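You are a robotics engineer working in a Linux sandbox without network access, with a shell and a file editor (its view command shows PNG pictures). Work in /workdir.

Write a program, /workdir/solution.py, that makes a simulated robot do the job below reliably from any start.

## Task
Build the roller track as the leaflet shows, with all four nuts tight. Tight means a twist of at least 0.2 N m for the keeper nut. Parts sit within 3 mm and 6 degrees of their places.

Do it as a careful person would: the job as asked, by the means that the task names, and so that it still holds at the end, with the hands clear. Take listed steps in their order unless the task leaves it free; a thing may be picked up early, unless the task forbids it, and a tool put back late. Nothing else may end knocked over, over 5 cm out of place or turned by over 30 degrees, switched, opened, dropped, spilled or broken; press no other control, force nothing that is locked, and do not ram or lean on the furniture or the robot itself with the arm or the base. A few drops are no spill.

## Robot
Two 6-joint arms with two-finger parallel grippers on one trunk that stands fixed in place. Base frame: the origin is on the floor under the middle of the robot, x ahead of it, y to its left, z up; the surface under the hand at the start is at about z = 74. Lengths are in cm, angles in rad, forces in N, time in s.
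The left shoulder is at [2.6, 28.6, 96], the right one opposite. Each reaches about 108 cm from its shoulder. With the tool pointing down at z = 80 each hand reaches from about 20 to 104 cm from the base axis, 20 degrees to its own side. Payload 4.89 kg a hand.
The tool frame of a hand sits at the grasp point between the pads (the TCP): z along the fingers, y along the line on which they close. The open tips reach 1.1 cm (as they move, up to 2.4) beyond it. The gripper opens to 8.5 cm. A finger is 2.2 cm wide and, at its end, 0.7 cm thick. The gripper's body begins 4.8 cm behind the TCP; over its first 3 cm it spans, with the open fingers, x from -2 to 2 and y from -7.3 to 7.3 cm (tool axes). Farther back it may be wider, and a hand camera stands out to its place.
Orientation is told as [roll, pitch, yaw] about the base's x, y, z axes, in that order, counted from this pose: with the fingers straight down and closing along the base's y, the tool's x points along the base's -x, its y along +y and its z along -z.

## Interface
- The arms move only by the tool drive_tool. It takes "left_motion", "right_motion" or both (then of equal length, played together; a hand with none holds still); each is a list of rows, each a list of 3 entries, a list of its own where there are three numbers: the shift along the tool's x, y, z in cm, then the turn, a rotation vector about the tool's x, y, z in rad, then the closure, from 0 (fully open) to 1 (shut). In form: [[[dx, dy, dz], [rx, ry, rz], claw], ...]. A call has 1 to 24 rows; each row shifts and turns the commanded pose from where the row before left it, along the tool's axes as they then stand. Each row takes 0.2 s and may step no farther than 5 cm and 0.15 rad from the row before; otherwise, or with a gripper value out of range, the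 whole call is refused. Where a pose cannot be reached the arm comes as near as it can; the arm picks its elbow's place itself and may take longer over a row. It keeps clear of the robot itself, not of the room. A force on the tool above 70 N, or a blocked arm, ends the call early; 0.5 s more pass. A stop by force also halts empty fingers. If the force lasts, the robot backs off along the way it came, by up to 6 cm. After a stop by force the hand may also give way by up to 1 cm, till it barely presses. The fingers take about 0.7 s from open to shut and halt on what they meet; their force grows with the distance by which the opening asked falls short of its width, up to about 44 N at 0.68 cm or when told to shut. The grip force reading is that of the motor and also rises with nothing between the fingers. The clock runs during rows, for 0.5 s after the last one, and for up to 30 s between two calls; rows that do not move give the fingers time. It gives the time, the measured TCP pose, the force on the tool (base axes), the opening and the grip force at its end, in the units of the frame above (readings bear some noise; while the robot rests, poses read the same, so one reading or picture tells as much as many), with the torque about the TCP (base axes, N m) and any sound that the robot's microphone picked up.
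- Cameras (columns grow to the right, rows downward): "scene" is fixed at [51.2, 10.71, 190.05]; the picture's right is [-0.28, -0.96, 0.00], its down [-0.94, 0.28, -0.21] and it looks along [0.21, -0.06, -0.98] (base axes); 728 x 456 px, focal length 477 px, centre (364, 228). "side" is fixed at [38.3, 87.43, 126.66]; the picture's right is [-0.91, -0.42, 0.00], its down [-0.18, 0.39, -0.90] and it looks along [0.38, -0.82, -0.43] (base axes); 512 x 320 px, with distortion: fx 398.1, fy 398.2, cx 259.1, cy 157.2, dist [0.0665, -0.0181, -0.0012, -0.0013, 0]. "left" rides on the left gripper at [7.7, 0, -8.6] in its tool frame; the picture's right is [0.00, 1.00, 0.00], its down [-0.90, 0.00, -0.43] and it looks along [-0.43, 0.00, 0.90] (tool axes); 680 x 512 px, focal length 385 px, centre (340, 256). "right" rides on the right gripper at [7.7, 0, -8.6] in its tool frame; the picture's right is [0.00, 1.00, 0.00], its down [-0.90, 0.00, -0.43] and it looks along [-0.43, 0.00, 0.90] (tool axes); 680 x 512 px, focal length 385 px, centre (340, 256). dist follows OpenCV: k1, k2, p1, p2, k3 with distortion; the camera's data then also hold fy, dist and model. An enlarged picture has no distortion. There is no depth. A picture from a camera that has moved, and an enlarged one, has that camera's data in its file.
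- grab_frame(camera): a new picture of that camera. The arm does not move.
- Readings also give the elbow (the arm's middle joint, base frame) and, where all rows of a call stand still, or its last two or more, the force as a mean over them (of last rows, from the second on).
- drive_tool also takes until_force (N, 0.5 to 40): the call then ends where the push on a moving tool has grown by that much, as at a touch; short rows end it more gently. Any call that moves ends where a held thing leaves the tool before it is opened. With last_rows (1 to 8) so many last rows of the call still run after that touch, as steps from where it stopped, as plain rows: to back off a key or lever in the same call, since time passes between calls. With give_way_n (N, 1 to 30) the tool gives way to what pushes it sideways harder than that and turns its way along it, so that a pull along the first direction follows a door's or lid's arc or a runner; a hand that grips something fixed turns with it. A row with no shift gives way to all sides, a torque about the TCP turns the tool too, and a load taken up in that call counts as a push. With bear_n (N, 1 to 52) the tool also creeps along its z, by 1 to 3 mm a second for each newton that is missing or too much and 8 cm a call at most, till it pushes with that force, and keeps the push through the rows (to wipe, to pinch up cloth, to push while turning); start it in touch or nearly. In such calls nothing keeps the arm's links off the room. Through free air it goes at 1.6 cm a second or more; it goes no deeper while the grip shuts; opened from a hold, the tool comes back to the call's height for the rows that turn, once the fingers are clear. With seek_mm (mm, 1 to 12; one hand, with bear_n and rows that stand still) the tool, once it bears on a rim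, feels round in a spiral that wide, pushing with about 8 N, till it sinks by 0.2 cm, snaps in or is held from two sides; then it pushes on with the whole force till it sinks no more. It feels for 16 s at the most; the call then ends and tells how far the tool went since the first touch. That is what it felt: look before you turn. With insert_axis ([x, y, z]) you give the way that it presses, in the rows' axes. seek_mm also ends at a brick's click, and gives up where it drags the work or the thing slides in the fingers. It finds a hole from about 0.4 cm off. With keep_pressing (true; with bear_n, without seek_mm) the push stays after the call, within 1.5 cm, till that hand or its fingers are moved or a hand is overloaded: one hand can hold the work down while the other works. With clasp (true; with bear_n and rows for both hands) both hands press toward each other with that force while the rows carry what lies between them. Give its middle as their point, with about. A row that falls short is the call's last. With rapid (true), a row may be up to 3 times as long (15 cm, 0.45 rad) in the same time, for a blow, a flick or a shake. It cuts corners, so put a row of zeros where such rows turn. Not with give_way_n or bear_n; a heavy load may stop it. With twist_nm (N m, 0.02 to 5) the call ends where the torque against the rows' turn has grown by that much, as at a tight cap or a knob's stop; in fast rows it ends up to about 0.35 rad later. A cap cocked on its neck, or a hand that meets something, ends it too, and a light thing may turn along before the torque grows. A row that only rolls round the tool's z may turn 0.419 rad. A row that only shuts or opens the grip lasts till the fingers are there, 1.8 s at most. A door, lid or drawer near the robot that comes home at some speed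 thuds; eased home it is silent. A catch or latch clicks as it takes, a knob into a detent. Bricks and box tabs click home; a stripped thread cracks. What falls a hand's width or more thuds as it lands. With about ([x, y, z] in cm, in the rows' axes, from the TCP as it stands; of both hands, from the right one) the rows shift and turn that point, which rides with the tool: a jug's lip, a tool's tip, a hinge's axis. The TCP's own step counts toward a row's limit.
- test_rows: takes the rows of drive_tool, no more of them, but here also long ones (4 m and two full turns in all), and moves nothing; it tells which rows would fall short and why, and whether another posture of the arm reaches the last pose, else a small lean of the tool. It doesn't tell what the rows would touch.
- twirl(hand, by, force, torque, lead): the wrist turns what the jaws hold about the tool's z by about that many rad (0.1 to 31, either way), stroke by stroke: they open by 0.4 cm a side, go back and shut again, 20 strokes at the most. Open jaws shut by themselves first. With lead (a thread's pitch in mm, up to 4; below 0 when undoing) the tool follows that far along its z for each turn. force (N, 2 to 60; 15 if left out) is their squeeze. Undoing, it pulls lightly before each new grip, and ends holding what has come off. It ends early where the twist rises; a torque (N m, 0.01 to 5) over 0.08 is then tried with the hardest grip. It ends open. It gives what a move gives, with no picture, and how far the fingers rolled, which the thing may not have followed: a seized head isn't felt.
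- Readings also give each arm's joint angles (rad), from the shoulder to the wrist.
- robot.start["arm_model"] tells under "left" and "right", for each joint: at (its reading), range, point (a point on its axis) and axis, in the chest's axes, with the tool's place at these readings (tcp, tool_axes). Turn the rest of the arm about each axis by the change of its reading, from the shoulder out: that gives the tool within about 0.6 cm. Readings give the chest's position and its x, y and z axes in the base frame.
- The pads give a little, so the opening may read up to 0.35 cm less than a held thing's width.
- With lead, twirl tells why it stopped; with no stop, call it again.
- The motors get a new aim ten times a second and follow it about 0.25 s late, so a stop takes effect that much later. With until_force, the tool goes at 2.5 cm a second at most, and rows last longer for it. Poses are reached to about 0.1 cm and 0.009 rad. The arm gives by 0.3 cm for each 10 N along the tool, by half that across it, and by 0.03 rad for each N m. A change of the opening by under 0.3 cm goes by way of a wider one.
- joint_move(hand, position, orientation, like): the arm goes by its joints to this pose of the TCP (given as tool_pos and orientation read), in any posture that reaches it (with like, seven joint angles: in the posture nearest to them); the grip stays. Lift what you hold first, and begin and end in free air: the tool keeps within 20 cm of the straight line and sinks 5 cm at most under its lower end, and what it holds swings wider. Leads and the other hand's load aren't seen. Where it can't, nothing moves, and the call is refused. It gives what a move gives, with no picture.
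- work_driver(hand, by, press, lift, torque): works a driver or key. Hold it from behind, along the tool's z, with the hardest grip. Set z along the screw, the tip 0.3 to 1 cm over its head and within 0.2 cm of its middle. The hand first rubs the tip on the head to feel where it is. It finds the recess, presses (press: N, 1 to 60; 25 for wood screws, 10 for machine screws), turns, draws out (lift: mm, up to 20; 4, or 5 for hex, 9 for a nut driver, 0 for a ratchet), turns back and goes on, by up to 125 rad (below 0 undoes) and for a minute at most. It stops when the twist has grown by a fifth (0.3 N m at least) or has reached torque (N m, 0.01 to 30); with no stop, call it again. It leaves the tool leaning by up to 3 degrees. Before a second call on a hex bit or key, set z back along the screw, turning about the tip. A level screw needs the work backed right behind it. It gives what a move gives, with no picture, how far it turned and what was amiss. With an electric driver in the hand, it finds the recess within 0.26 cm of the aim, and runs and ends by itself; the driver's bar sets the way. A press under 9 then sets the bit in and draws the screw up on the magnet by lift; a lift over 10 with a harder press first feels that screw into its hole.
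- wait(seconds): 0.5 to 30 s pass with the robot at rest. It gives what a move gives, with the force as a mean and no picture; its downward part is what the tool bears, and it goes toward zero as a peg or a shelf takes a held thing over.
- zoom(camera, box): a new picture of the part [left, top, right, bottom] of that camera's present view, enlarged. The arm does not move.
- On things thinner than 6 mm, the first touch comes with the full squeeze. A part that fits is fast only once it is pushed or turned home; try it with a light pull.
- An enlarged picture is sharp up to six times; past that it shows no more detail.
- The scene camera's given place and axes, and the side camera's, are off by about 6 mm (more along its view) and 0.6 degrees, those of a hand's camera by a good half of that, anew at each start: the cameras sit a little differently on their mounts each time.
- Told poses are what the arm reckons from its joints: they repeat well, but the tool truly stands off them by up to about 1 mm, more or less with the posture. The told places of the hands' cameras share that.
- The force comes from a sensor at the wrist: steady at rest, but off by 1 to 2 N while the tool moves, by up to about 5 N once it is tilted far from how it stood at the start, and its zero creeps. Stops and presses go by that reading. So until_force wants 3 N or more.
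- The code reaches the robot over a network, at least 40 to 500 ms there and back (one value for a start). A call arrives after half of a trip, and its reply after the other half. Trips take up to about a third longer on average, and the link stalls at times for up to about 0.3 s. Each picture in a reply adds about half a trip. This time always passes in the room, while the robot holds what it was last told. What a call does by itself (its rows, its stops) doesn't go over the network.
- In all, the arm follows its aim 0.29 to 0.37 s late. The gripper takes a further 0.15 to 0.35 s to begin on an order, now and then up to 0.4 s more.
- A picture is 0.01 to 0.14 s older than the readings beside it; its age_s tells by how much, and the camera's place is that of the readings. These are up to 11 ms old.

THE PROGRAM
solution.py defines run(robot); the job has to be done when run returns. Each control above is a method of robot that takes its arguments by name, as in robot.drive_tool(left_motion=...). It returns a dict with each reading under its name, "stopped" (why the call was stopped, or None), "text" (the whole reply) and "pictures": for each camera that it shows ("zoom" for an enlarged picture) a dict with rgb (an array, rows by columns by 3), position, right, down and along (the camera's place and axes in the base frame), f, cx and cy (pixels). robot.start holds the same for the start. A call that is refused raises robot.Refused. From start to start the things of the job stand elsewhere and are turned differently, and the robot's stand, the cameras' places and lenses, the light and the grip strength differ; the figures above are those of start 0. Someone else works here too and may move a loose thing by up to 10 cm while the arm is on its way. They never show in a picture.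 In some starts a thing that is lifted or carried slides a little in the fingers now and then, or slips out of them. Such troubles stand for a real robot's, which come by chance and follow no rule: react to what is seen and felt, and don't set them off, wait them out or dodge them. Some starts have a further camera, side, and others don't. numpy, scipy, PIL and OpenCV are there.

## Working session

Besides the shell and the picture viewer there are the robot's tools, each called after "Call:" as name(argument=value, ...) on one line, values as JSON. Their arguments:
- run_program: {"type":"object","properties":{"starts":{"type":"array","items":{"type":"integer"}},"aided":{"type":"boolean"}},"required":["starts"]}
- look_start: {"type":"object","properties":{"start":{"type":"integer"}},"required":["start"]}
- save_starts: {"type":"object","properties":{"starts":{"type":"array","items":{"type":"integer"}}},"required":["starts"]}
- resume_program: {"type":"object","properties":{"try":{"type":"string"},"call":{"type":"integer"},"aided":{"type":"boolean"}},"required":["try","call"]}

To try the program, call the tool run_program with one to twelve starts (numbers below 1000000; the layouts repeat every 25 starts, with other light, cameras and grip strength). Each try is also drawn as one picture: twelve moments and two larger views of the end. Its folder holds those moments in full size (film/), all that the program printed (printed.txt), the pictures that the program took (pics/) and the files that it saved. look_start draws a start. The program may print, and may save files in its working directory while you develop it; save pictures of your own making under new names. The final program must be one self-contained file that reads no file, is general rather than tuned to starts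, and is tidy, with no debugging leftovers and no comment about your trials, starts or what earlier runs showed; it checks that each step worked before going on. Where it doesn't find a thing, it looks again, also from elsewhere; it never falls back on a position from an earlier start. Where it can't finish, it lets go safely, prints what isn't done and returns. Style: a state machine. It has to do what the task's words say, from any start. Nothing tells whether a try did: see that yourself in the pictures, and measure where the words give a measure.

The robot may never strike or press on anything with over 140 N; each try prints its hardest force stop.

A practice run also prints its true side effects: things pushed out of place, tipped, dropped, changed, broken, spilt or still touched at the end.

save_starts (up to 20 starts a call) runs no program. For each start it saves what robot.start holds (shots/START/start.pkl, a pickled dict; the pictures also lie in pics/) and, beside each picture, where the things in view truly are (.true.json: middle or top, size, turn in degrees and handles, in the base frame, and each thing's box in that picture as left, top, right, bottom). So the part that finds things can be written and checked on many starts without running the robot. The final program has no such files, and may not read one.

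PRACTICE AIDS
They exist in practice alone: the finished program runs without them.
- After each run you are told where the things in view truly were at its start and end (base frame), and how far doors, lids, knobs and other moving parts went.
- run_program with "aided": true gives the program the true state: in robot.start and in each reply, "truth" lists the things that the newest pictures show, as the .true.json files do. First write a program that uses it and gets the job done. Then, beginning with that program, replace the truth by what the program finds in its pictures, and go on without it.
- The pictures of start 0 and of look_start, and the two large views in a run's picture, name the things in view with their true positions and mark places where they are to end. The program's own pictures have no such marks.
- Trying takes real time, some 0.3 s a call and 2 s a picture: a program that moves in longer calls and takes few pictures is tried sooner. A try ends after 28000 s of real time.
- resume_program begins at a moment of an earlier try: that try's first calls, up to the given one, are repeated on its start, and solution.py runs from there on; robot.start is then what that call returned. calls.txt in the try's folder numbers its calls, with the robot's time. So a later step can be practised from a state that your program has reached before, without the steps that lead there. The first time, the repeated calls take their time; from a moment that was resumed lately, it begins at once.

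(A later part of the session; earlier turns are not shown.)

```bash
cd /workdir && cat src/i_job.py
```

```text
# ----------------------------------------------------------------------------------------------
# The job, as a state machine.
# ----------------------------------------------------------------------------------------------

PITCH = 1.25  # mm
TIGHT, TIGHT_ENOUGH = 0.35, 0.26  # N m: the torque for the nuts, and the least that will do if the fingers slip
PLATE_FOUND = 0.42  # the share of the plate's edges that has to show
NUT_START = 0.74  # how far above its seat a nut meets the thread
MOST_MOVES, MOST_SEARCHES, MOST_TRIES = 80, 4, 3


def backward(tool):
    """The way out of a grip: as nearly up as the pads allow."""
    return unit(Z - tool[2, 1] * tool[:3, 1])


def torque_reached(report):
    """The torque that the report of a twirl tells of."""
    slipped_at = re.search(r"at about ([\d.]+) N m", report)
    return TIGHT if "torque asked for" in report else float(slipped_at[1]) if slipped_at else 0.0


def told_sight(picture):
    """A picture with the camera's pose as the robot tells it."""
    return Sight(picture, pose(picture["position"], np.transpose([picture[k] for k in ("right", "down", "along")])))


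class Job:
    """Each state is a method that returns the next state. Between moves, the hands are at cruising height."""

    def __init__(self, robot):
        self.robot, self.readings = robot, dict(robot.start)
        self.arms = [Arm(robot, self.readings, side) for side in ("right", "left")]
        self.world = World()
        self.overviews = [robot.start["pictures"]["scene"]]  # pictures to look for the plate in
        self.overview = None  # the one that shows it best
        self.move = None
        self.hold = None  # the tool's pose in the frame of the part that is being moved
        self.target = None  # the pose that this part is to get
        self.goal = None  # the tool's pose that gives it that
        self.stray = None  # a part that is to be looked for, where it's likeliest to be
        self.inspected = 0  # how many kinds of parts have been checked as a whole
        self.moves = self.searches = self.tries = 0

    def run(self):
        state = self.locate
        while state:
            try:
                state = state()
            except self.robot.Refused as refusal:
                self.note(f"a call was refused: {refusal}")
                state = None if state == self.finish else self.finish

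    # Helpers

    def note(self, text):
        print(f"{self.readings['clock']:6.0f} s  {text}")

    def set_plate(self, plate, sights=()):
        """Takes note of a better pose of the plate, and of what goes by it."""
        world = self.world
        self.overview.camera = plate @ inv(world.plate) @ self.overview.camera
        world.plate = plate
        world.leaflet = find_leaflet([self.overview, *sights], plate)
        choose_homes(world, self.arms)

    def park(self, arm):
        if norm(arm.tool[:3, 3] - arm.home[:3, 3]) > 3:
            arm.drive(route(self.world, arm, arm.home) or [arm.aim])

    def travel(self, arm, goal, load=None):
        """Takes a hand to cruising height above a pose, with the other arm out of the way."""
        poses = route(self.world, arm, goal, load)
        if poses is None:
            return False
        for other in self.arms:
            if other is not arm:
                self.park(other)
        return arm.drive(poses)

    def busy_first(self):
        return sorted(self.arms, key=lambda arm: self.move is None or arm is not self.move.arm)

    def view(self, arms, target, distance, direction):
        """A list with a picture of a point in the plate's frame, or an empty one if no hand gets there."""
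        world = self.world
        for arm, T in viewpoints(world, arms, apply(world.plate, target), distance, world.plate[:3, :3] @ direction)[:6]:
            arm.aim_fingers(FULL_OPENING)
            if self.travel(arm, T):
                return [arm.look()]
        return []

    def scan(self, side, offset=0):
        """Pictures of one half of the table."""
        places = ((-12, 24), (-12, 47), (11, 47), (11, 24), (15, 0), (-15, 0))[:6 if side < 0 else 4]
        return [sight for x, y in places
                for sight in self.view(self.arms[::-side], (x + offset, side * y - offset, 0), 31, (0.1 * offset, 0, -1))]

    def is_holding(self):
        """Whether the part is in the fingers; after a stop they first get time to close on nothing."""
        arm = self.move.arm
        if self.readings["stopped"] and arm.claw == 1:
            arm.set_fingers(0)
        return arm.claw == 1 and -0.6 < arm.opening - self.move.width < 0.25

    def height_left(self):
        return self.move.arm.tool[2, 3] - self.goal[2, 3]

    def watch(self):
        """Looks how the part sits in the fingers, and sets the goal by that; tells whether it could be made out."""
        world, move = self.world, self.move
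        part, sight = move.part, move.arm.look()
        merit, T = fit_held(part.kind, self.hold, sight, world.bodies())
        if merit > FAINT:
            self.hold = inv(T) @ sight.tool
        part.pose, target = sight.tool @ inv(self.hold), self.target
        if move.seat is not None:
            plate = realign(world, sight, [other.body for other in (part, *world.parts)])
            target = part.kind.nearest(plate @ part.kind.seats[move.seat], target)
        self.goal = target @ self.hold
        return merit > FAINT

    def can_seat(self):
        """Whether the hold, as it now is, will do to bring the part into its seat."""
        arm, kind = self.move.arm, self.move.part.kind
        poses = shifted(np.array([self.goal] * 2), np.outer((0.25, kind.entry), Z))
        room = self.world.relief().grade_arm(arm, poses, hand_points(self.move.width))
        off_axis = norm(inv(self.hold)[:2, 3])
        is_askew = kind is NUT and (tilt_of(self.goal) > NUT_TILT + 0.03 or off_axis > 0.25)
        return room.min() > 0 and arm.reaches(poses, -0.1).all() and not is_askew

    def withdraw(self):
        """Opens the fingers a little and takes them up to cruising height."""
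        arm = self.move.arm
        if arm.claw == 1:
            arm.set_fingers(max(self.move.width, arm.opening) + 2 * RELEASE_SWEEP)
        if self.world.height(arm.aim[:3, 3]) < 2 * CRUISE:
            arm.go(arm.within_reach(shifted(arm.aim, 2.5 * backward(arm.aim))[None])[0], 1.0)
        self.travel(arm, arm.aim)

    def setback(self, text, is_lost=False):
        """Ends a move that went wrong, and has the place looked at again."""
        part = self.move.part
        self.note(f"{part.kind.name}: {text}")
        if not is_lost:
            self.move.arm.troubles.append(self.move.pick)
        self.stray, self.inspected = part, max(self.inspected - is_lost, 0)
        if is_lost and part in self.world.parts:
            self.world.parts.remove(part)
        self.withdraw()
        return self.search

    def slipped(self):
        self.move.part.pose = self.move.arm.tool @ inv(self.hold)
        return self.setback("it slipped out of the fingers", is_lost=True)

    # States: finding things

    def locate(self):
        """Finds the plate and the leaflet roughly."""
        world, sights = self.world, [told_sight(picture) for picture in self.overviews]
        plate, shown, self.overview = max([(*match_plate(sight, guess_plate(sight)[1], 2.5), sight) for sight in sights],
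                                          key=lambda entry: entry[1])
        if shown < PLATE_FOUND:
            return self.step_aside
        world.plate = plate
        self.set_plate(pose((*plate[:2, 3], TABLE_HEIGHT), plate[:3, :3]))
        return self.close_in

    def close_in(self):
        """Takes a first look at the plate from a safe way off, as the overview may be wrong by several cm."""
        for sight in self.view(self.arms, (0, 0, 2), 34, (0.5, 0, -1)):
            plate, shown = match_plate(sight, self.world.plate, 9.0)
            if shown > PLATE_FOUND:
                self.set_plate(pose((*plate[:2, 3], TABLE_HEIGHT), plate[:3, :3]))
                return self.survey
        return self.step_aside

    def step_aside(self):
        """Draws the hands back from over the table, and takes new pictures with every camera."""
        self.world.plate = None
        self.searches += 1
        if self.searches > MOST_SEARCHES:
            return self.finish
        for arm in self.arms:
            out = (arm.tool[:3, 3] - arm.base) * (1, 1, 0)
            arm.go(pose(arm.base + unit(out) * max(norm(out) - 10, 36) + 16 * Z, arm.aim[:3, :3]), 4.0)
        self.overviews = [self.robot.grab_frame(camera=name)["pictures"][name] for name in self.robot.start["pictures"]]
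        return self.locate

    def survey(self):
        """Looks over the whole table from close by, calibrates the hands' cameras and finds the parts."""
        world, sights, close = self.world, [], []
        for arm in self.arms:
            sights += self.scan(arm.outward)
            for angle in (-1.3, 0.3, 1.9):
                close += self.view([arm], (0, 4 * arm.outward, 2), 26, rot(-arm.outward * angle * Z) @ (0.4, 0, -1))
        sights += close
        for arm in self.arms:
            own = [sight for sight in sights if sight.arm is arm] or [arm.look()]
            arm.tint = np.median([table_tint(sight) for sight in own], 0)
            arm.mount = pose(np.median([find_fingers(sight)[:3, 3] for sight in own[:4]], 0), MOUNT[:3, :3])
            for sight in own:
                sight.camera = sight.tool @ arm.mount
        if not close:
            return self.step_aside
        rough = best([match_plate(sight, world.plate, 3.0)[::-1] for sight in close])[1]
        plate = calibrate(sights, rough, [(LEAFLET, world.leaflet)])
        if support(PLATE, plate, close) < PLATE_FOUND:
            return self.step_aside
        self.set_plate(plate, sights)
        review(world, sights, TABLE_TOP, LIKELY)
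        self.note(f"found {len(world.parts)} parts")
        return self.choose

    def search(self):
        """Looks closely for a stray part, and if that leaves doubt, over the whole table from new angles."""
        world, stray, self.stray = self.world, self.stray, None
        sights = []
        if stray:
            target = apply(inv(world.plate), stray.place) * (1, 1, 0) + 3 * Z
            for direction in ((0, 0.35, -1), (0.5, 0, -1), (0, -0.35, -1)):
                sights += self.view(self.busy_first(), target, 29, direction)
            review(world, sights, around(world, stray.place, 25), SURE)
        if not stray or world.missing(stray.kind):
            offset = 3 * (-1) ** self.searches * ((self.searches + 1) // 2)
            for side in SIDES:
                sights += self.view(self.arms[::-side], (0, 4 * side, 2), 24, (0.05 * offset, 0, -1))
                sights += self.scan(side, offset)
            review(world, sights, TABLE_TOP, LIKELY - world.lenience)
        return self.choose

    def choose(self):
        """Picks the next move, in the leaflet's order."""
        world = self.world
        complete = len(list(itertools.takewhile(lambda kind: not world.free_seats(kind), KINDS)))
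        self.inspected = min(self.inspected, complete)
        self.moves += 1
        if self.inspected == len(KINDS) or self.moves > MOST_MOVES:
            return self.finish
        if self.inspected < complete:
            return self.inspect
        kind = KINDS[complete]
        move = plan(world, self.arms, kind) if world.loose(kind) else None
        if move is None:
            self.searches += 1
            world.lenience = min(0.06 * (self.searches - 1), 0.15)
            self.stray = world.leads.get(kind) if world.missing(kind) else None
            world.parts = [part for part in world.parts if part not in world.loose(kind)]
            for arm in self.arms:
                arm.troubles.clear()
            return self.search if self.searches <= MOST_SEARCHES else self.finish
        self.move, self.tries = move, 0
        self.hold = inv(move.part.pose) @ move.pick
        self.target = move.goal @ inv(self.hold)
        return self.approach

    # States: moving a part

    def approach(self):
        """Brings the hand above the part and looks whether it's still there."""
        world, move = self.world, self.move
        arm, part, before = move.arm, move.part, move.part.pose
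        arm.aim_fingers(move.width + 2 * (PICK_SWEEP + (0, 0, 0.2, 0.6)[move.room]))
        if not self.travel(arm, shifted(move.pick, (8 if part.kind is BAR else 3) * backward(move.pick))):
            return self.setback("no way to it")
        sights = showing([arm.look()], part.kind, before, world.bodies([part]), 0.3)
        if sights and not recognise(world, part, sights):
            part.pose = before
            arm.troubles.append(move.pick)
            return self.setback("not where it was", is_lost=True)
        distance, angle = part.kind.apart(before, part.pose)
        part.pose = part.kind.nearest(part.pose, before)
        if distance > 1.5:
            return self.setback("it has been moved")
        if distance > 0.3 or angle > 0.1:
            return self.choose
        return self.drag if move.width == DRAGGED else self.grip

    def drag(self):
        """Presses the shut fingers on the part and draws it along, then has it looked at again."""
        move = self.move
        arm, part, press = move.arm, move.part, move.part.pose @ self.hold
        arm.set_fingers(0)
        above = shifted(press, 2 * Z)
        arm.drive([*line(arm.aim, above), *line(above, shifted(press, -0.6 * Z), 0.5)], until_force=TOUCH)
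        if arm.tool[2, 3] - press[2, 3] > 0.7:
            return self.setback("something is in the fingers' way")
        arm.shift((move.goal - move.pick)[:3, 3], 0.6, bear_n=10, insert_axis=(-arm.aim[2, :3]).tolist())
        arm.shift(Z)
        arm.troubles.append(move.pick)
        part.pose = self.target
        part.shifts += 1
        self.withdraw()
        self.note(f"{part.kind.name} dragged clear")
        self.stray = part
        return self.search

    def grip(self):
        """Lowers the fingers round the part and shuts them."""
        arm, part = self.move.arm, self.move.part
        pick = part.pose @ self.hold
        above = arm.within_reach(shifted(pick, 3 * backward(pick))[None])[0]
        arm.drive([*line(arm.aim, above), *line(above, pick, 1.0)], until_force=TOUCH)
        if not self.readings["stopped"]:
            arm.home_in(pick, 0.07)
        if norm(arm.tool[:3, 3] - pick[:3, 3]) > 0.3:
            return self.setback("something is in the fingers' way")
        self.hold = inv(part.pose) @ arm.tool
        arm.set_fingers(0)
        if not self.is_holding():
            return self.setback("the fingers missed it")
        self.hold[:3, 3] -= (self.hold[:3, 3] @ self.hold[:3, 1]) * self.hold[:3, 1]
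        self.world.parts.remove(part)
        return self.carry if part.stud is None else self.tighten

    def carry(self):
        move = self.move
        load = apply(inv(self.hold), move.part.kind.skin[:150])
        arrived = self.travel(move.arm, self.target @ self.hold, load)
        if not self.is_holding():
            return self.slipped()
        if not arrived:
            return self.put_aside
        return self.set_down if move.seat is None else self.line_up

    def put_aside(self):
        """Gives up the part's target for a spot on the table, from where it can be taken afresh."""
        move = self.move
        part = move.part
        self.note(f"{part.kind.name}: to be taken afresh")
        part.pose = move.arm.tool @ inv(self.hold)
        self.tries += 1
        goal = Planner(self.world, self.arms, part.kind).parking(move, self.hold)
        if goal is None or self.tries > MOST_TRIES + 2:
            self.lower()
            return self.setback("put down where the hand was", is_lost=True)
        self.move, self.target = move._replace(seat=None), goal @ inv(self.hold)
        return self.carry

    def lower(self):
        """Lowers what the hand holds till something takes its weight."""
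        arm = self.move.arm
        arm.shift(-self.world.height(arm.aim[:3, 3]) * Z, 1.0, until_force=TOUCH)

    def set_down(self):
        """Puts the part on the table."""
        arm = self.move.arm
        self.watch()
        above, below = shifted(self.goal, 3 * Z), shifted(self.goal, -1.5 * Z)
        arm.drive([*line(arm.aim, above), *line(above, below, 0.5)], until_force=TOUCH)
        return self.let_go

    def let_go(self):
        """Leaves the part on the table, and looks how it lies."""
        arm, part = self.move.arm, self.move.part
        if not self.is_holding():
            return self.slipped()
        part.pose = arm.tool @ inv(self.hold)
        self.withdraw()
        self.world.parts.append(part)
        part.shifts += 1
        if not recognise(self.world, part, [arm.look()]):
            return self.setback("not where it was put", is_lost=True)
        self.note(f"{part.kind.name} set down on the table")
        return self.choose

    def line_up(self):
        """Brings the part just above its seat, by sight."""
        arm, kind = self.move.arm, self.move.part.kind
        for _ in range(5):
            if not self.is_holding():
                return self.slipped()
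            if not self.watch():
                break
            if not self.can_seat():
                return self.put_aside
            above = shifted(self.goal, (kind.entry + HOVER) * Z)
            if norm(above[:3, 3] - arm.tool[:3, 3]) < 0.35 and angle_between(above, arm.tool) < 0.03:
                arm.home_in(above, 0.045, apply(inv(self.hold), kind.half * Y))
                return self.insert
            arm.go(above, 1.0, until_force=TOUCH)
        arm.troubles.append(self.move.goal)
        return self.put_aside

    def insert(self):
        """Slides the part home, or a nut onto its stud; where it lands on a rim, it feels for the hole."""
        arm, kind = self.move.arm, self.move.part.kind
        for _ in range(3):
            before = self.height_left()
            arm.shift(-(before + 0.25) * Z, 0.3 if kind is NUT else 0.5, until_force=TOUCH)
            if self.height_left() < 0.2 + NUT_START * (kind is NUT) or self.height_left() > before - 0.15:
                break
        if kind is not NUT and self.height_left() > 0.2 and self.is_holding():
            arm.drive([arm.aim] * 2, bear_n=10, seek_mm=4, insert_axis=(-arm.aim[2, :3]).tolist())
        if not self.is_holding():
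            return self.slipped()
        if kind is NUT and abs(self.height_left() - NUT_START) < 0.25:
            return self.tighten
        if kind is not NUT and self.height_left() < 0.35:
            return self.confirm
        arm.shift((kind.entry + HOVER - self.height_left()) * Z, 1.0)
        self.tries += 1
        if self.tries < MOST_TRIES:
            return self.line_up
        arm.troubles.append(self.move.goal)
        return self.put_aside

    def tighten(self):
        """Runs a nut down its stud till the torque is reached."""
        arm, part = self.move.arm, self.move.part
        for _ in range(6):
            arm.take_in(self.robot.twirl(hand=arm.side, by=25, torque=TIGHT, lead=PITCH), True)
            if self.readings["stopped"]:
                break
        arm.aim_fingers(arm.opening)
        if torque_reached(self.readings["stopped"] or "") < TIGHT_ENOUGH:
            part.pose = self.target
            return self.setback("it didn't get tight", is_lost=True)
        return self.confirm

    def confirm(self):
        """Lets go, and looks whether the part sits in its place."""
        world, move = self.world, self.move
        part = move.part
        self.withdraw()
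        sight = move.arm.look()
        part.pose = world.seat_pose(part.kind, move.seat)
        realign(world, sight, [other.body for other in (part, *world.parts)])
        if not is_seated(world, part.kind, move.seat, [sight]):
            return self.setback("not in its place", is_lost=True)
        part.seat, part.stud = move.seat, None
        world.parts.append(part)
        self.note(f"{part.kind.name} in place")
        self.searches, world.lenience = 0, 0.0
        return self.choose

    # States: checking and ending

    def inspect(self):
        """Checks the parts that have been built in and could have been knocked out again."""
        world = self.world
        parts = [part for part in world.parts if part.seat is not None and not world.is_locked(part)]
        sights = [sight for side in SIDES if parts
                  for sight in self.view(self.busy_first(), (0, 9 * side, 4), 25, (0.2, 0, -1))]
        for sight in sights:
            realign(world, sight, [part.body for part in world.parts])
        for part in parts:
            views = showing(sights, part.kind, part.pose, world.bodies([part]), 0.6)
            if views and not is_seated(world, part.kind, part.seat, views, [part]):
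                self.note(f"{part.kind.name}: no longer in its place")
                world.parts.remove(part)
                self.stray = part
                return self.search
        self.inspected += 1
        return self.choose

    def finish(self):
        """Lets go of anything still held, clears the hands away and tells what is left undone."""
        if self.world.plate is None:
            print("Not done: the base plate wasn't found, so nothing was built.")
            return None
        for kind in KINDS:
            if self.world.free_seats(kind):
                print(f"Not done: {len(self.world.free_seats(kind))} of the {kind.name}s not in place.")
        if self.move and self.is_holding():
            self.lower()
            self.withdraw()
        for arm in self.arms:
            self.park(arm)
        return None


def run(robot):
    Job(robot).run()
```

```bash
cd /workdir && cat src/f_world.py src/b_models.py
```

```text
# ----------------------------------------------------------------------------------------------
# What is where, and how to move a hand among it.
# ----------------------------------------------------------------------------------------------

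class Part:
    def __init__(self, kind, T):
        self.kind, self.pose = kind, T
        self.seat = None  # the seat that it is done with
        self.stud = None  # the seat of a nut that is on its stud, but isn't known to be tight
        self.shifts = 0  # how often it has been moved without getting to a seat

    @property
    def place(self):
        return self.pose[:3, 3]

    @property
    def body(self):
        return self.kind.shape, self.pose


class Relief:
    """The heights of things on the table, as maps in which they are grown sideways by several margins."""

    CELL, STEP = 0.1, 0.01
    CORNER = np.array([-32, -72])
    SIZE = np.array([780, 1440])
    MARGINS = (0.15, 0.4, 0.9)
    BALL = ARM_RADIUS * unit(np.array([v for v in itertools.product((-1, 0, 1), (-1, 0, 1), (-1, 0)) if any(v)], float))

    def __init__(self, plate, bodies):
        self.back = inv(plate)
        hulls = [apply(self.back @ T, hull) for shape, T in bodies for hull in shape.hulls]
        self.maps = np.zeros((len(self.MARGINS), *self.SIZE), np.int16)
        for hull in sorted(hulls, key=lambda h: h[:, 2].max()):
            outline = cv2.convexHull(np.round((hull[:, :2] - self.CORNER) / self.CELL)[:, ::-1].astype(np.int32))
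            top = round(hull[:, 2].max() / self.STEP)
            for heights, margin in zip(self.maps, self.MARGINS):
                cv2.fillConvexPoly(heights, outline, top)
                cv2.polylines(heights, [outline], True, top, round(2 * margin / self.CELL))

    def headroom(self, points, margins=slice(None)):
        """How far points are above the relief."""
        points = points @ self.back[:3, :3].T + self.back[:3, 3]
        cells = np.clip(np.round((points[..., :2] - self.CORNER) / self.CELL), 0, self.SIZE - 1).astype(int)
        return points[..., 2] - self.STEP * self.maps[margins, cells[..., 0], cells[..., 1]]

    def edge_gap(self, points):
        """How far points are inside the table's edge."""
        flat = apply(self.back, points)[..., :2]
        return np.minimum(flat - TABLE_TOP[0], TABLE_TOP[1] - flat).min(-1)

    def wall_gap(self, points):
        """For each set of points, how near it comes to the room's walls."""
        flat = (points @ self.back[:2, :3].T + self.back[:2, 3])[..., None, :]
        return norm(flat - np.clip(flat, ROOM[:, 0], ROOM[:, 1])).min((-1, -2))

    def grade(self, points, above=0.07):
        """For each set of points, how many of the margins it keeps, all the way up from there."""
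        return (self.headroom(points) > above).all(-1).sum(0) * (self.wall_gap(points) > 0.5)

    def lay(self, kind, T):
        """Where a part comes to lie if it is lowered from a pose; a long one may end up leaning."""
        length = unit(T[:3, kind.half.argmax()] * (1, 1, 0))
        offsets = kind.skin @ T[:3, :3].T
        along = offsets @ length
        narrowed = offsets * (0.5, 0.5, 1) + 0.45 * along[:, None] * length
        slopes = np.linspace(-0.4, 0.4, 41) if kind.is_long else np.zeros(1)
        falls = (self.headroom(T[:3, 3] + narrowed, 0) + slopes[:, None] * along).min(1)
        k = (falls - 0.5 * abs(slopes)).argmax()
        return pose(T[:3, 3] - falls[k] * Z, rot(np.cross(length, Z) * math.atan(slopes[k])) @ T[:3, :3])

    def has_room(self, arm, T, margin=1.3):
        """At which of an array of tool poses the arm's links are clear of things, walls and the other arm."""
        joints = arm.posture(T)[2]
        skin = (joints[:, :, None] + self.BALL).reshape(len(T), -1, 3)
        return ((self.headroom(skin, 0) > 0).all(1) & (self.wall_gap(joints) > ARM_RADIUS + margin)
                & (norm(joints[:, :, None] - arm.keep_off) > ARM_GAP + margin).all((1, 2)))

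    def grade_arm(self, arm, T, points):
        """The grade of the hand's points at an array of poses, but nought where the arm has no room."""
        return self.grade(apply(T, points)) * self.has_room(arm, T)


class World:
    def __init__(self):
        self.plate = None
        self.leaflet = None
        self.parts = []
        self.leads = {}  # for a kind, the best find that was too doubtful to be taken note of
        self.lenience = 0.0  # how much less credible a find may be, after searches in vain

    def fixtures(self):
        return [(PLATE, self.plate), (WOOD, self.plate), (LEAFLET, self.leaflet)]

    def bodies(self, without=()):
        return self.fixtures() + [part.body for part in self.parts if part not in without]

    def relief(self, without=()):
        return Relief(self.plate, self.bodies(without))

    def height(self, points):
        return points[..., 2] - self.plate[2, 3]

    def loose(self, kind=None):
        return [part for part in self.parts if part.seat is None and kind in (None, part.kind)]

    def seat_pose(self, kind, seat):
        return self.plate @ kind.seats[seat]

    def free_seats(self, kind):
        return [k for k in range(len(kind.seats)) if not any(p.kind is kind and p.seat == k for p in self.parts)]

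    def missing(self, kind):
        return len(kind.seats) - sum(part.kind is kind for part in self.parts)

    def is_locked(self, part):
        """Whether a part that is in place is screwed on, or has a later one on it."""
        later = [other for other in self.parts if KINDS.index(other.kind) > KINDS.index(part.kind)]
        return part.kind is NUT or any((other.seat, other.stud) != (None, None) and self.are_near(part, other, 0.4)
                                       for other in later)

    @staticmethod
    def are_near(a, b, gap):
        return a.kind.shape.distance(apply(inv(a.pose) @ b.pose, b.kind.skin)).min() < gap


CRUISE = 9.8  # the least height over the table of an empty hand that travels


def round_the_track(world, start, end):
    """Places by which the way between two poses leads round the rollers rather than over them."""
    a, b = apply(inv(world.plate), [start[:3, 3], end[:3, 3]])
    corners = [(x, s * 17, max(a[2], b[2])) for x in (-11, 7) for s in SIDES]

    def cost(via):
        path = np.concatenate([np.linspace(p, q, 60) for p, q in zip([a, *via], [*via, b])])
        return norm(np.diff(path, axis=0)) @ (1 + 15 * (abs(path[1:, :2]) < (8, 13)).all(1))

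    ways = [via for count in range(3) for via in itertools.permutations(corners, count)]
    return [apply(world.plate, corner) for corner in min(ways, key=cost)]


def skim(world, relief, poses, points, load):
    """A way for a load that is no higher than it has to be, least of all by the table's edge: a fall stays short."""
    gap = 1.3 + 0.06 * np.ptp(load, axis=0).max()
    spare = []
    for A, B in zip([poses[0], *poses], [*poses, poses[-1]]):
        steps = np.array([A, *line(A, B, 1.0)])
        swept = apply(steps, points)
        floor = np.clip(0.3 * relief.edge_gap(apply(steps, load)).min(), 1.5, 4.6)
        over_things = min(relief.headroom(swept + 1.3 * aside, 2).min() for aside in (X, -X, Y, -Y))
        spare.append(max(min(over_things - gap, world.height(swept).min() - floor), 0))
    spare, rows = np.minimum(spare[:-1], spare[1:]), np.arange(len(poses))
    return shifted(poses, -(spare + 2.0 * abs(rows - rows[:, None])).min(1)[:, None] * Z)


def route(world, arm, goal, load=None):
    """Poses that take the hand up and across to above the goal without touching anything, or None.

    load: points of what the hand holds, in its frame. A small thing is kept from where it could fall in."""
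    points = hand_points(round(max(arm.opening, FULL_OPENING * (1 - arm.claw)), 1))
    if load is not None:
        points = np.vstack([points, load])
    relief = world.relief()
    ends = np.array([arm.aim, goal])
    start, end = shifted(ends, np.maximum(CRUISE - world.height(apply(ends, points)).min(1), 0)[:, None] * Z)
    ways = [(aside, up, ()) for aside, up in ((0, 0), (0, 1.5), (4, 1), (8, 2), (14, 3), (22, 5), (8, 12), (30, 12))]
    if load is not None and np.ptp(load, axis=0).max() < 10 and not world.free_seats(ROLLER):
        ways.insert(0, (0, 0, round_the_track(world, start, end)))

    def is_open(poses):
        spare, roll, _ = arm.posture(poses)
        if abs(np.diff(roll)).max() > 1 or spare.min() < min(spare[0], 0) - 0.1:
            return False
        between = np.array([T for A, B in zip(poses, poses[1:]) for T in line(A, B, 1.5)])
        is_clear = (relief.grade(apply(between, points), 0.5) >= 2) & relief.has_room(arm, between, 0.4)
        return is_clear[is_clear[:4].argmax():].all()  # it may begin a little too near to something

    for (aside, up, via), extra_turns in itertools.product(ways, (0, 1, -1)):
        detour = up * Z - aside * world.plate[:3, 0]
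        across = [start, *(line(start, shifted(start, detour)) if up else [])]
        across += line(shifted(start, detour), shifted(end, detour), 4.2, extra_turns, via)
        across = np.array(across + (line(shifted(end, detour), end) if up else []))
        poses = arm.within_reach(across)
        if is_open(poses):
            if load is not None and is_open(low := arm.within_reach(skim(world, relief, across, points, load))):
                poses = low
            rise = [*line(arm.aim, poses[0], 2.5), poses[0]] if norm((poses[0] - arm.aim)[:3, 3]) > 0.3 else []
            legs = zip([poses[0] if rise else arm.aim, *poses[1:]], poses[1:])
            return [*rise, *(T for A, B in legs for T in line(A, B, 4.9)), poses[-1]]
    return None


def choose_homes(world, arms):
    """Gives each arm a resting place as far out to its side as the room allows."""
    relief = world.relief()
    for arm in arms:
        turns = [rot(arm.outward * angle * Z) for angle in np.radians(np.arange(40, -25, -5))]
        homes = np.array([pose(arm.base + R @ (38, 0, 14), R @ DOWN) for R in turns])
        is_free = relief.grade(apply(homes, hand_points(FULL_OPENING) * (1.5, 1.5, 1))) > 2
        arm.home = homes[(is_free & relief.has_room(arm, homes, 6.0)).argmax()]
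    for arm, other in zip(arms, arms[::-1]):
        arm.keep_off = np.vstack([other.posture(other.home[None])[2][0], apply(other.home, [(0, 0, 0), (0, 0, -12)])])


def viewpoints(world, arms, target, distance, direction):
    """Hands and tool poses whose camera looks at the target about along a direction, the best first."""
    relief = world.relief()
    turns = np.array([turn(yaw * Z) @ turn(-tilt * Y) @ pose(rotation=DOWN)
                      for yaw in np.radians(np.arange(0, 360, 15)) for tilt in np.radians((-12, 0, 10, 20, 30, 42))])
    options = []
    for rank, arm in enumerate(arms):
        rays = (turns @ arm.mount)[:, :3, :3] @ unit(np.array([0, -0.1, 1]))
        T = shifted(turns, target - distance * rays - (turns @ arm.mount)[:, :3, 3])
        spare, roll, _ = arm.posture(T)
        is_free = relief.grade(apply(T, hand_points(FULL_OPENING)), 2.5) > 2
        good = (spare > 0) & (abs(roll) < 2.6) & is_free & relief.has_room(arm, T, 4.0)
        cost = 4 * norm(rays - unit(direction)) + 0.3 * abs(roll - arm.posture(arm.aim[None])[1]) + 1.2 * rank
        options += [(cost[k], arm, T[k]) for k in np.flatnonzero(good)]
    return [option[1:] for option in sorted(options, key=lambda option: option[0])]


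# ----------------------------------------------------------------------------------------------
# Models. The plate's frame lies on the table, with x along the rollers and y towards the guide pins.
# ----------------------------------------------------------------------------------------------

TABLE_HEIGHT = 74.0
SIDES = (-1, 1)


def walls(x, y, half_x, half_y, thick, z):
    """Four walls round a rectangular hole."""
    return [solid for s in SIDES for solid in (
        box((x + s * half_x, x + s * (half_x + thick)), (y - half_y - thick, y + half_y + thick), z),
        box((x - half_x, x + half_x), (y + s * half_y, y + s * (half_y + thick)), z))]


def plate_solids():
    yield box((-8, 8), (-18.95, 18.95), (0.15, 1))
    yield from walls(0, -16.2, 2.05, 0.85, 0.49, (1, 2.95))
    for s in SIDES:
        yield box((s * 5.16, s * 7.64), (-13.48, 13.48), (1, 2.78))
        yield rod(s * 3.4, 16.5, (1, 4), 0.9)
        yield rod(s * 3.4, 16.5, (4, 8.08), 0.49)
        for y in (-7.5, 0, 7.5):
            yield from walls(s * 6.4, y, 0.85, 1.35, 0.39, (2.78, 3.75))
        for t in SIDES:
            yield rod(s * 6.4, t * 12, (2.78, 5), 0.9)
            yield rod(s * 6.4, t * 12, (5, 6.82), 0.4)
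            yield rod(s * 6.7, t * 17.58, (1, 1.14), 0.71)


def wood_solids():
    """The rollers' rack and the stop's holder."""
    yield from walls(8.35, -27.92, 2.08, 0.88, 0.8, (0, 2))
    for s in SIDES:
        x = (1.5 + s * 2.92, 1.5 + s * 4.1)
        yield box(x, (23.24, 42.64), (0, 0.75))
        yield box((-1.42, 4.42), (32.94 + s * 6.9, 32.94 + s * 8.25), (0, 0.3))
        for y in (-9.3, -5.8, -1.75, 1.75, 5.8, 9.3):
            yield box(x, (32.56 + y, 33.32 + y), (0.75, 1.3))


PLATE = Shape(list(plate_solids()))
WOOD = Shape(list(wood_solids()), 0.3)

# The leaflet's stand, from the middle of its lower edge: a sheet that leans back.
LEAFLET = Shape([box((0.57 * z, 19), (-21, 21), (z - 1, z)) for z in range(1, 27)], 0.7, lines=[
    ((0, -21, 0.2), (0, 21, 0.2)), ((15, -21, 26.3), (15, 21, 26.3)),
    *[((0, s * 21, 0.2), (15, s * 21, 26.3)) for s in SIDES]])

# The table's top, and the room's walls and door frame, which hem it in: (low, high) in x and y.
TABLE_TOP = np.array([(-25.5, -66.5), (44, 66.5)])
ROOM = np.array([[(44.5, -200), (200, 200)], [(-200, -200), (200, -69.5)], [(-200, -200), (-49, -58)]])


class Kind:
    """A kind of part. Its frame has the plate's axes when it is in place.

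    half: half its size; axis: the axis that it is round about; flips: axes of half turns that leave
    it alike; ups: what may point up when it lies loose; seats: its places; entry: how far it slides home;
    pinches: axes that the fingers may close along; depths: how far their tips may reach past its middle;
    offsets: where along its length they may take it."""

    def __init__(self, name, shape, half, axis, flips, ups, seats, entry, pinches, depths, offsets=(0,)):
        self.name, self.shape, self.half, self.axis = name, shape, np.array(half), axis
        self.flips = [np.eye(4)] + [turn(np.pi * flip) for flip in flips]
        self.rests = [pose(abs(up) @ self.half * Z, swing(up, Z)) for up in ups]
        self.seats = [pose(seat) for seat in seats]
        self.entry, self.pinches, self.depths, self.offsets = entry, pinches, depths, offsets
        self.is_long = max(half) > 5
        lattice = np.array(list(itertools.product(*[ticks(h, 0.32) for h in half])))
        depth = shape.distance(lattice)
        self.skin = np.random.default_rng(0).permutation(lattice[(depth < 0.08) & (depth > -0.25)])[:1500]

    def is_upright_round(self, T):
        return self.axis is not None and abs(T[2, self.axis]) > 0.7

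    def yaws(self, rest):
        """Turns about the vertical that make the part look different."""
        if self.is_upright_round(rest):
            return np.zeros(1)
        span = np.pi if self.apart(rest, turn(np.pi * Z) @ rest)[1] < 0.01 else 2 * np.pi
        step = np.clip(0.5 / (abs(rest[:2, :3]) @ self.half).max(), 0.05, 0.27)
        return np.linspace(0, span, round(span / step), endpoint=False)

    def levelled(self, T, within):
        """If T is so nearly a way for the part to rest: T turned level, and how high the middle then is."""
        for rest, flip in itertools.product(self.rests, self.flips):
            up = (rest @ flip)[2, :3]
            if self.axis is not None and abs(up[self.axis]) < 0.5:
                up = unit(T[2, :3] * (np.arange(3) != self.axis))
            if T[2, :3] @ up > math.cos(within):
                return [(pose(T[:3, 3], swing(T[:3, :3] @ up, Z) @ T[:3, :3]), rest[2, 3])]
        return []

    def likenesses(self, T):
        """Poses that look the same as T; a round part that lies keeps its y axis about level."""
        if self.axis is None:
            return T @ np.array(self.flips)
        axis, spins = np.eye(3)[self.axis], np.arange(0, 360, 15)
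        if not self.is_upright_round(T):
            T = T @ turn(math.atan2(-T[2, 1], T[2, :3] @ np.cross(axis, Y)) * axis)
            spins = np.r_[-30:31:6, 150:211:6]
        return T @ np.array([turn(a * axis) @ flip for a in np.radians(spins) for flip in self.flips])

    def nearest(self, goal, T):
        """The likeness of the goal that is turned least from T."""
        goals = [goal @ flip for flip in self.flips]
        if self.axis is not None:
            goals = [pose(G[:3, 3], swing(T[:3, self.axis], G[:3, self.axis]) @ T[:3, :3]) for G in goals]
        return min(goals, key=lambda G: angle_between(G, T))

    def apart(self, A, B):
        """Distance and angle between two poses, likeness allowed for."""
        return norm(A[:3, 3] - B[:3, 3]), angle_between(self.nearest(A, B), B)


def block_shape():
    """A brass block with a slot along x; the slot has a faceted bottom and a flared mouth."""
    half = [(0.3, 0.02), (0.54, 0.27), (0.54, 0.87), (0.7, 1.085), (1.28, 1.085), (1.28, -1.08)]
    profile = half + [(-y, z) for y, z in half[::-1]]
    lines = [((-0.785, *p), (0.785, *p)) for p in profile]
    lines += [((s * 0.785, *p), (s * 0.785, *q)) for s in SIDES for p, q in zip(profile, np.roll(profile, 1, 0))]
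    cheeks = [box((-0.785, 0.785), (s * y, s * 1.28), (0, z)) for s in SIDES for y, z in half[2:4]]
    return Shape([box((-0.785, 0.785), (-1.28, 1.28), (-1.08, 0.02)), *cheeks], 0.1, lines=lines)


def bar_shape():
    """A flat bar with a hole at each end. Its long edges count for little, as they look alike all along."""
    shape = Shape([box((-1.09, 1.09), (-13.49, 13.49), (-0.5, 0.47))], 0.07,
                  [rod(x, y, (-0.5, 0.47), 0.47) for x, y, _ in BAR_HOLES])
    keep = (abs(shape.tangents[:, 1]) < 1) | (np.arange(len(shape.points)) % 10 == 0)
    shape.points, shape.tangents = shape.points[keep], shape.tangents[keep]
    return shape


BAR_HOLES = np.array([(0, s * 12, 0) for s in SIDES])
BLOCK = Kind("bearing block", block_shape(),
             half=(0.8, 1.3, 1.1), axis=None, flips=[Z], ups=[Z, X, Y, -Z],
             seats=[(s * 6.4, y, 3.9) for s in SIDES for y in (-7.5, 0, 7.5)], entry=1.0,
             pinches=[X, Y], depths=np.arange(-0.75, 0.9, 0.15))
ROLLER = Kind("track roller",
              Shape([rod((-4.92, 4.92), 0, 0, 1.9), *[rod((s * 4.9, s * 7.17), 0, 0, 0.5) for s in SIDES]], 0.12),
              half=(7.2, 1.9, 1.9), axis=0, flips=[Z], ups=[Z],
              seats=[(0, y, 4.38) for y in (-7.5, 0, 7.5)], entry=1.15,
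              pinches=[Y], depths=(0.25, 0.5, 0.8, 1.2), offsets=range(-4, 5))
BAR = Kind("keeper bar", bar_shape(),
           half=(1.1, 13.5, 0.5), axis=None, flips=[X, Y, Z], ups=[Z],
           seats=[(s * 6.4, 0, 5.5) for s in SIDES], entry=2.0,
           pinches=[X, Z], depths=np.arange(-0.1, 0.4, 0.12), offsets=(-6, -4, -2, 0, 2, 3, 4, 5, 6))
TOPPLING_BAR = pose(1.25 * Z, rot(1.0 * Y))  # a bar that stood on edge falls flat when it is let go like this
NUT = Kind("keeper nut", Shape([rod(0, 0, (-0.33, 0.76), 1.25), rod(0, 0, (-0.75, -0.33), 0.8)], 0.08,
                               [rod(0, 0, (-0.75, 0.76), 0.43)]),
           half=(1.3, 1.3, 0.75), axis=2, flips=[], ups=[Z, X, -Z],
           seats=[(s * 6.4, t * 12, 6.75) for s in SIDES for t in SIDES], entry=1.0,
           pinches=[Y, Z], depths=np.arange(-0.3, 0.5, 0.15), offsets=(-0.5, 0, 0.5))
GUIDE = Kind("guide roller", Shape([rod(0, 0, (-1.95, 1.95), 1.4)], 0.1, [rod(0, 0, (-1.95, 1.95), 0.53)]),
             half=(1.4, 1.4, 2.0), axis=2, flips=[X], ups=[Z, X],
             seats=[(s * 3.4, 16.5, 6.0) for s in SIDES], entry=4.2,
             pinches=[Y, Z], depths=(-0.9, -0.5, -0.1, 0.3, 0.7))
STOP = Kind("length stop", Shape([box((-1.95, 1.95), (-0.775, 0.775), (-3.68, 3.7))], 0.15),
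            half=(2.0, 0.8, 3.75), axis=None, flips=[X, Y, Z], ups=[Z, Y, X],
            seats=[(0, -16.2, 4.75)], entry=2.0,
            pinches=[X, Y], depths=(-2.2, -1.5, -0.8, -0.3, 0, 0.3, 0.6), offsets=(-2, 0, 2))
KINDS = (BLOCK, ROLLER, BAR, NUT, GUIDE, STOP)  # in the leaflet's order

# The hand, in the tool's frame.
FULL_OPENING = 8.5
DOWN = np.diag([-1.0, 1.0, -1.0])
MOUNT = pose((7.69, 0, -8.6), rot(-0.444 * Y) @ rot(np.pi / 2 * Z))

# The edges of the open fingers that the hand's camera sees best.
FINGER_EDGES = Shape([box((-0.1, 0.1), (-0.1, 0.1), (20, 20.1))], 0.1, lines=[
    (np.multiply(a, (1, s, 1)), np.multiply(b, (1, s, 1))) for s in SIDES for a, b in (
        ((1.1, 4.4, 0.6), (1.1, 4.4, -2.5)), ((1.1, 4.915, 0.6), (1.1, 4.915, -2.5)),
        ((1.1, 4.35, 0.79), (1.1, 4.9, 0.79)), ((1.1, 4.35, -2.605), (1.1, 4.9, -2.605)),
        ((0.6, 4.27, 1.165), (-0.7, 4.27, 1.165)), ((-1.11, 4.27, 0.5), (-1.11, 4.27, -2.3)))])


def finger_tip(opening):
    """How far the finger tips reach beyond the TCP."""
    return math.sqrt(5.7 ** 2 - (opening / 2 - 0.53) ** 2) - 3.26


def hand_solids(opening, sweep=0.0):
    """The fingers, which may sweep outward by so much, and the body."""
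    w, tip = opening / 2, finger_tip(opening)
    for s in SIDES:
        yield box((-1.1, 1.1), (s * w, s * (w + sweep + 0.7)), (tip - 3.8, tip))
        yield box((-0.85, 0.85), (s * (w + sweep + 0.7), s * (w + sweep + 1.45)), (tip - 3.8, tip - 0.75))
        yield box((-1.4, 1.4), (s * w, s * (w + sweep + 3.3)), (tip - 6, tip - 3.8))
    yield box((-2, 2), (-7.3, 7.3), (-10.3, -4.9))
    yield box((-3.8, 3.8), (-3.8, 3.8), (-20, -10.3))
    yield box((-5.5, -3.1), (-1.6, 1.6), (-12.5, -8.6))


@functools.lru_cache(None)
def hand_shape(opening):
    return Shape(list(hand_solids(opening)), 5)


@functools.lru_cache(None)
def hand_points(opening, sweep=0.0):
    """Points on the undersides and flanks of the hand and of its camera."""
    points = []
    for centre, half, _ in [*hand_solids(opening, sweep), box((6.3, 10), (-1.4, 1.4), (-12, -8.5))]:
        coarse = 1.4 if centre[2] > -12 else 2.6
        fine = 0.5 if half[1] < 0.7 else coarse
        underside = itertools.product(ticks(half[0], fine), ticks(half[1], fine), half[2:])
        flanks = [p for p in itertools.product(*[ticks(h, coarse) for h in half]) if (np.abs(p) == half)[:2].any()]
        points += [centre + p for p in {*underside, *flanks}]
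    return np.array(points)
```

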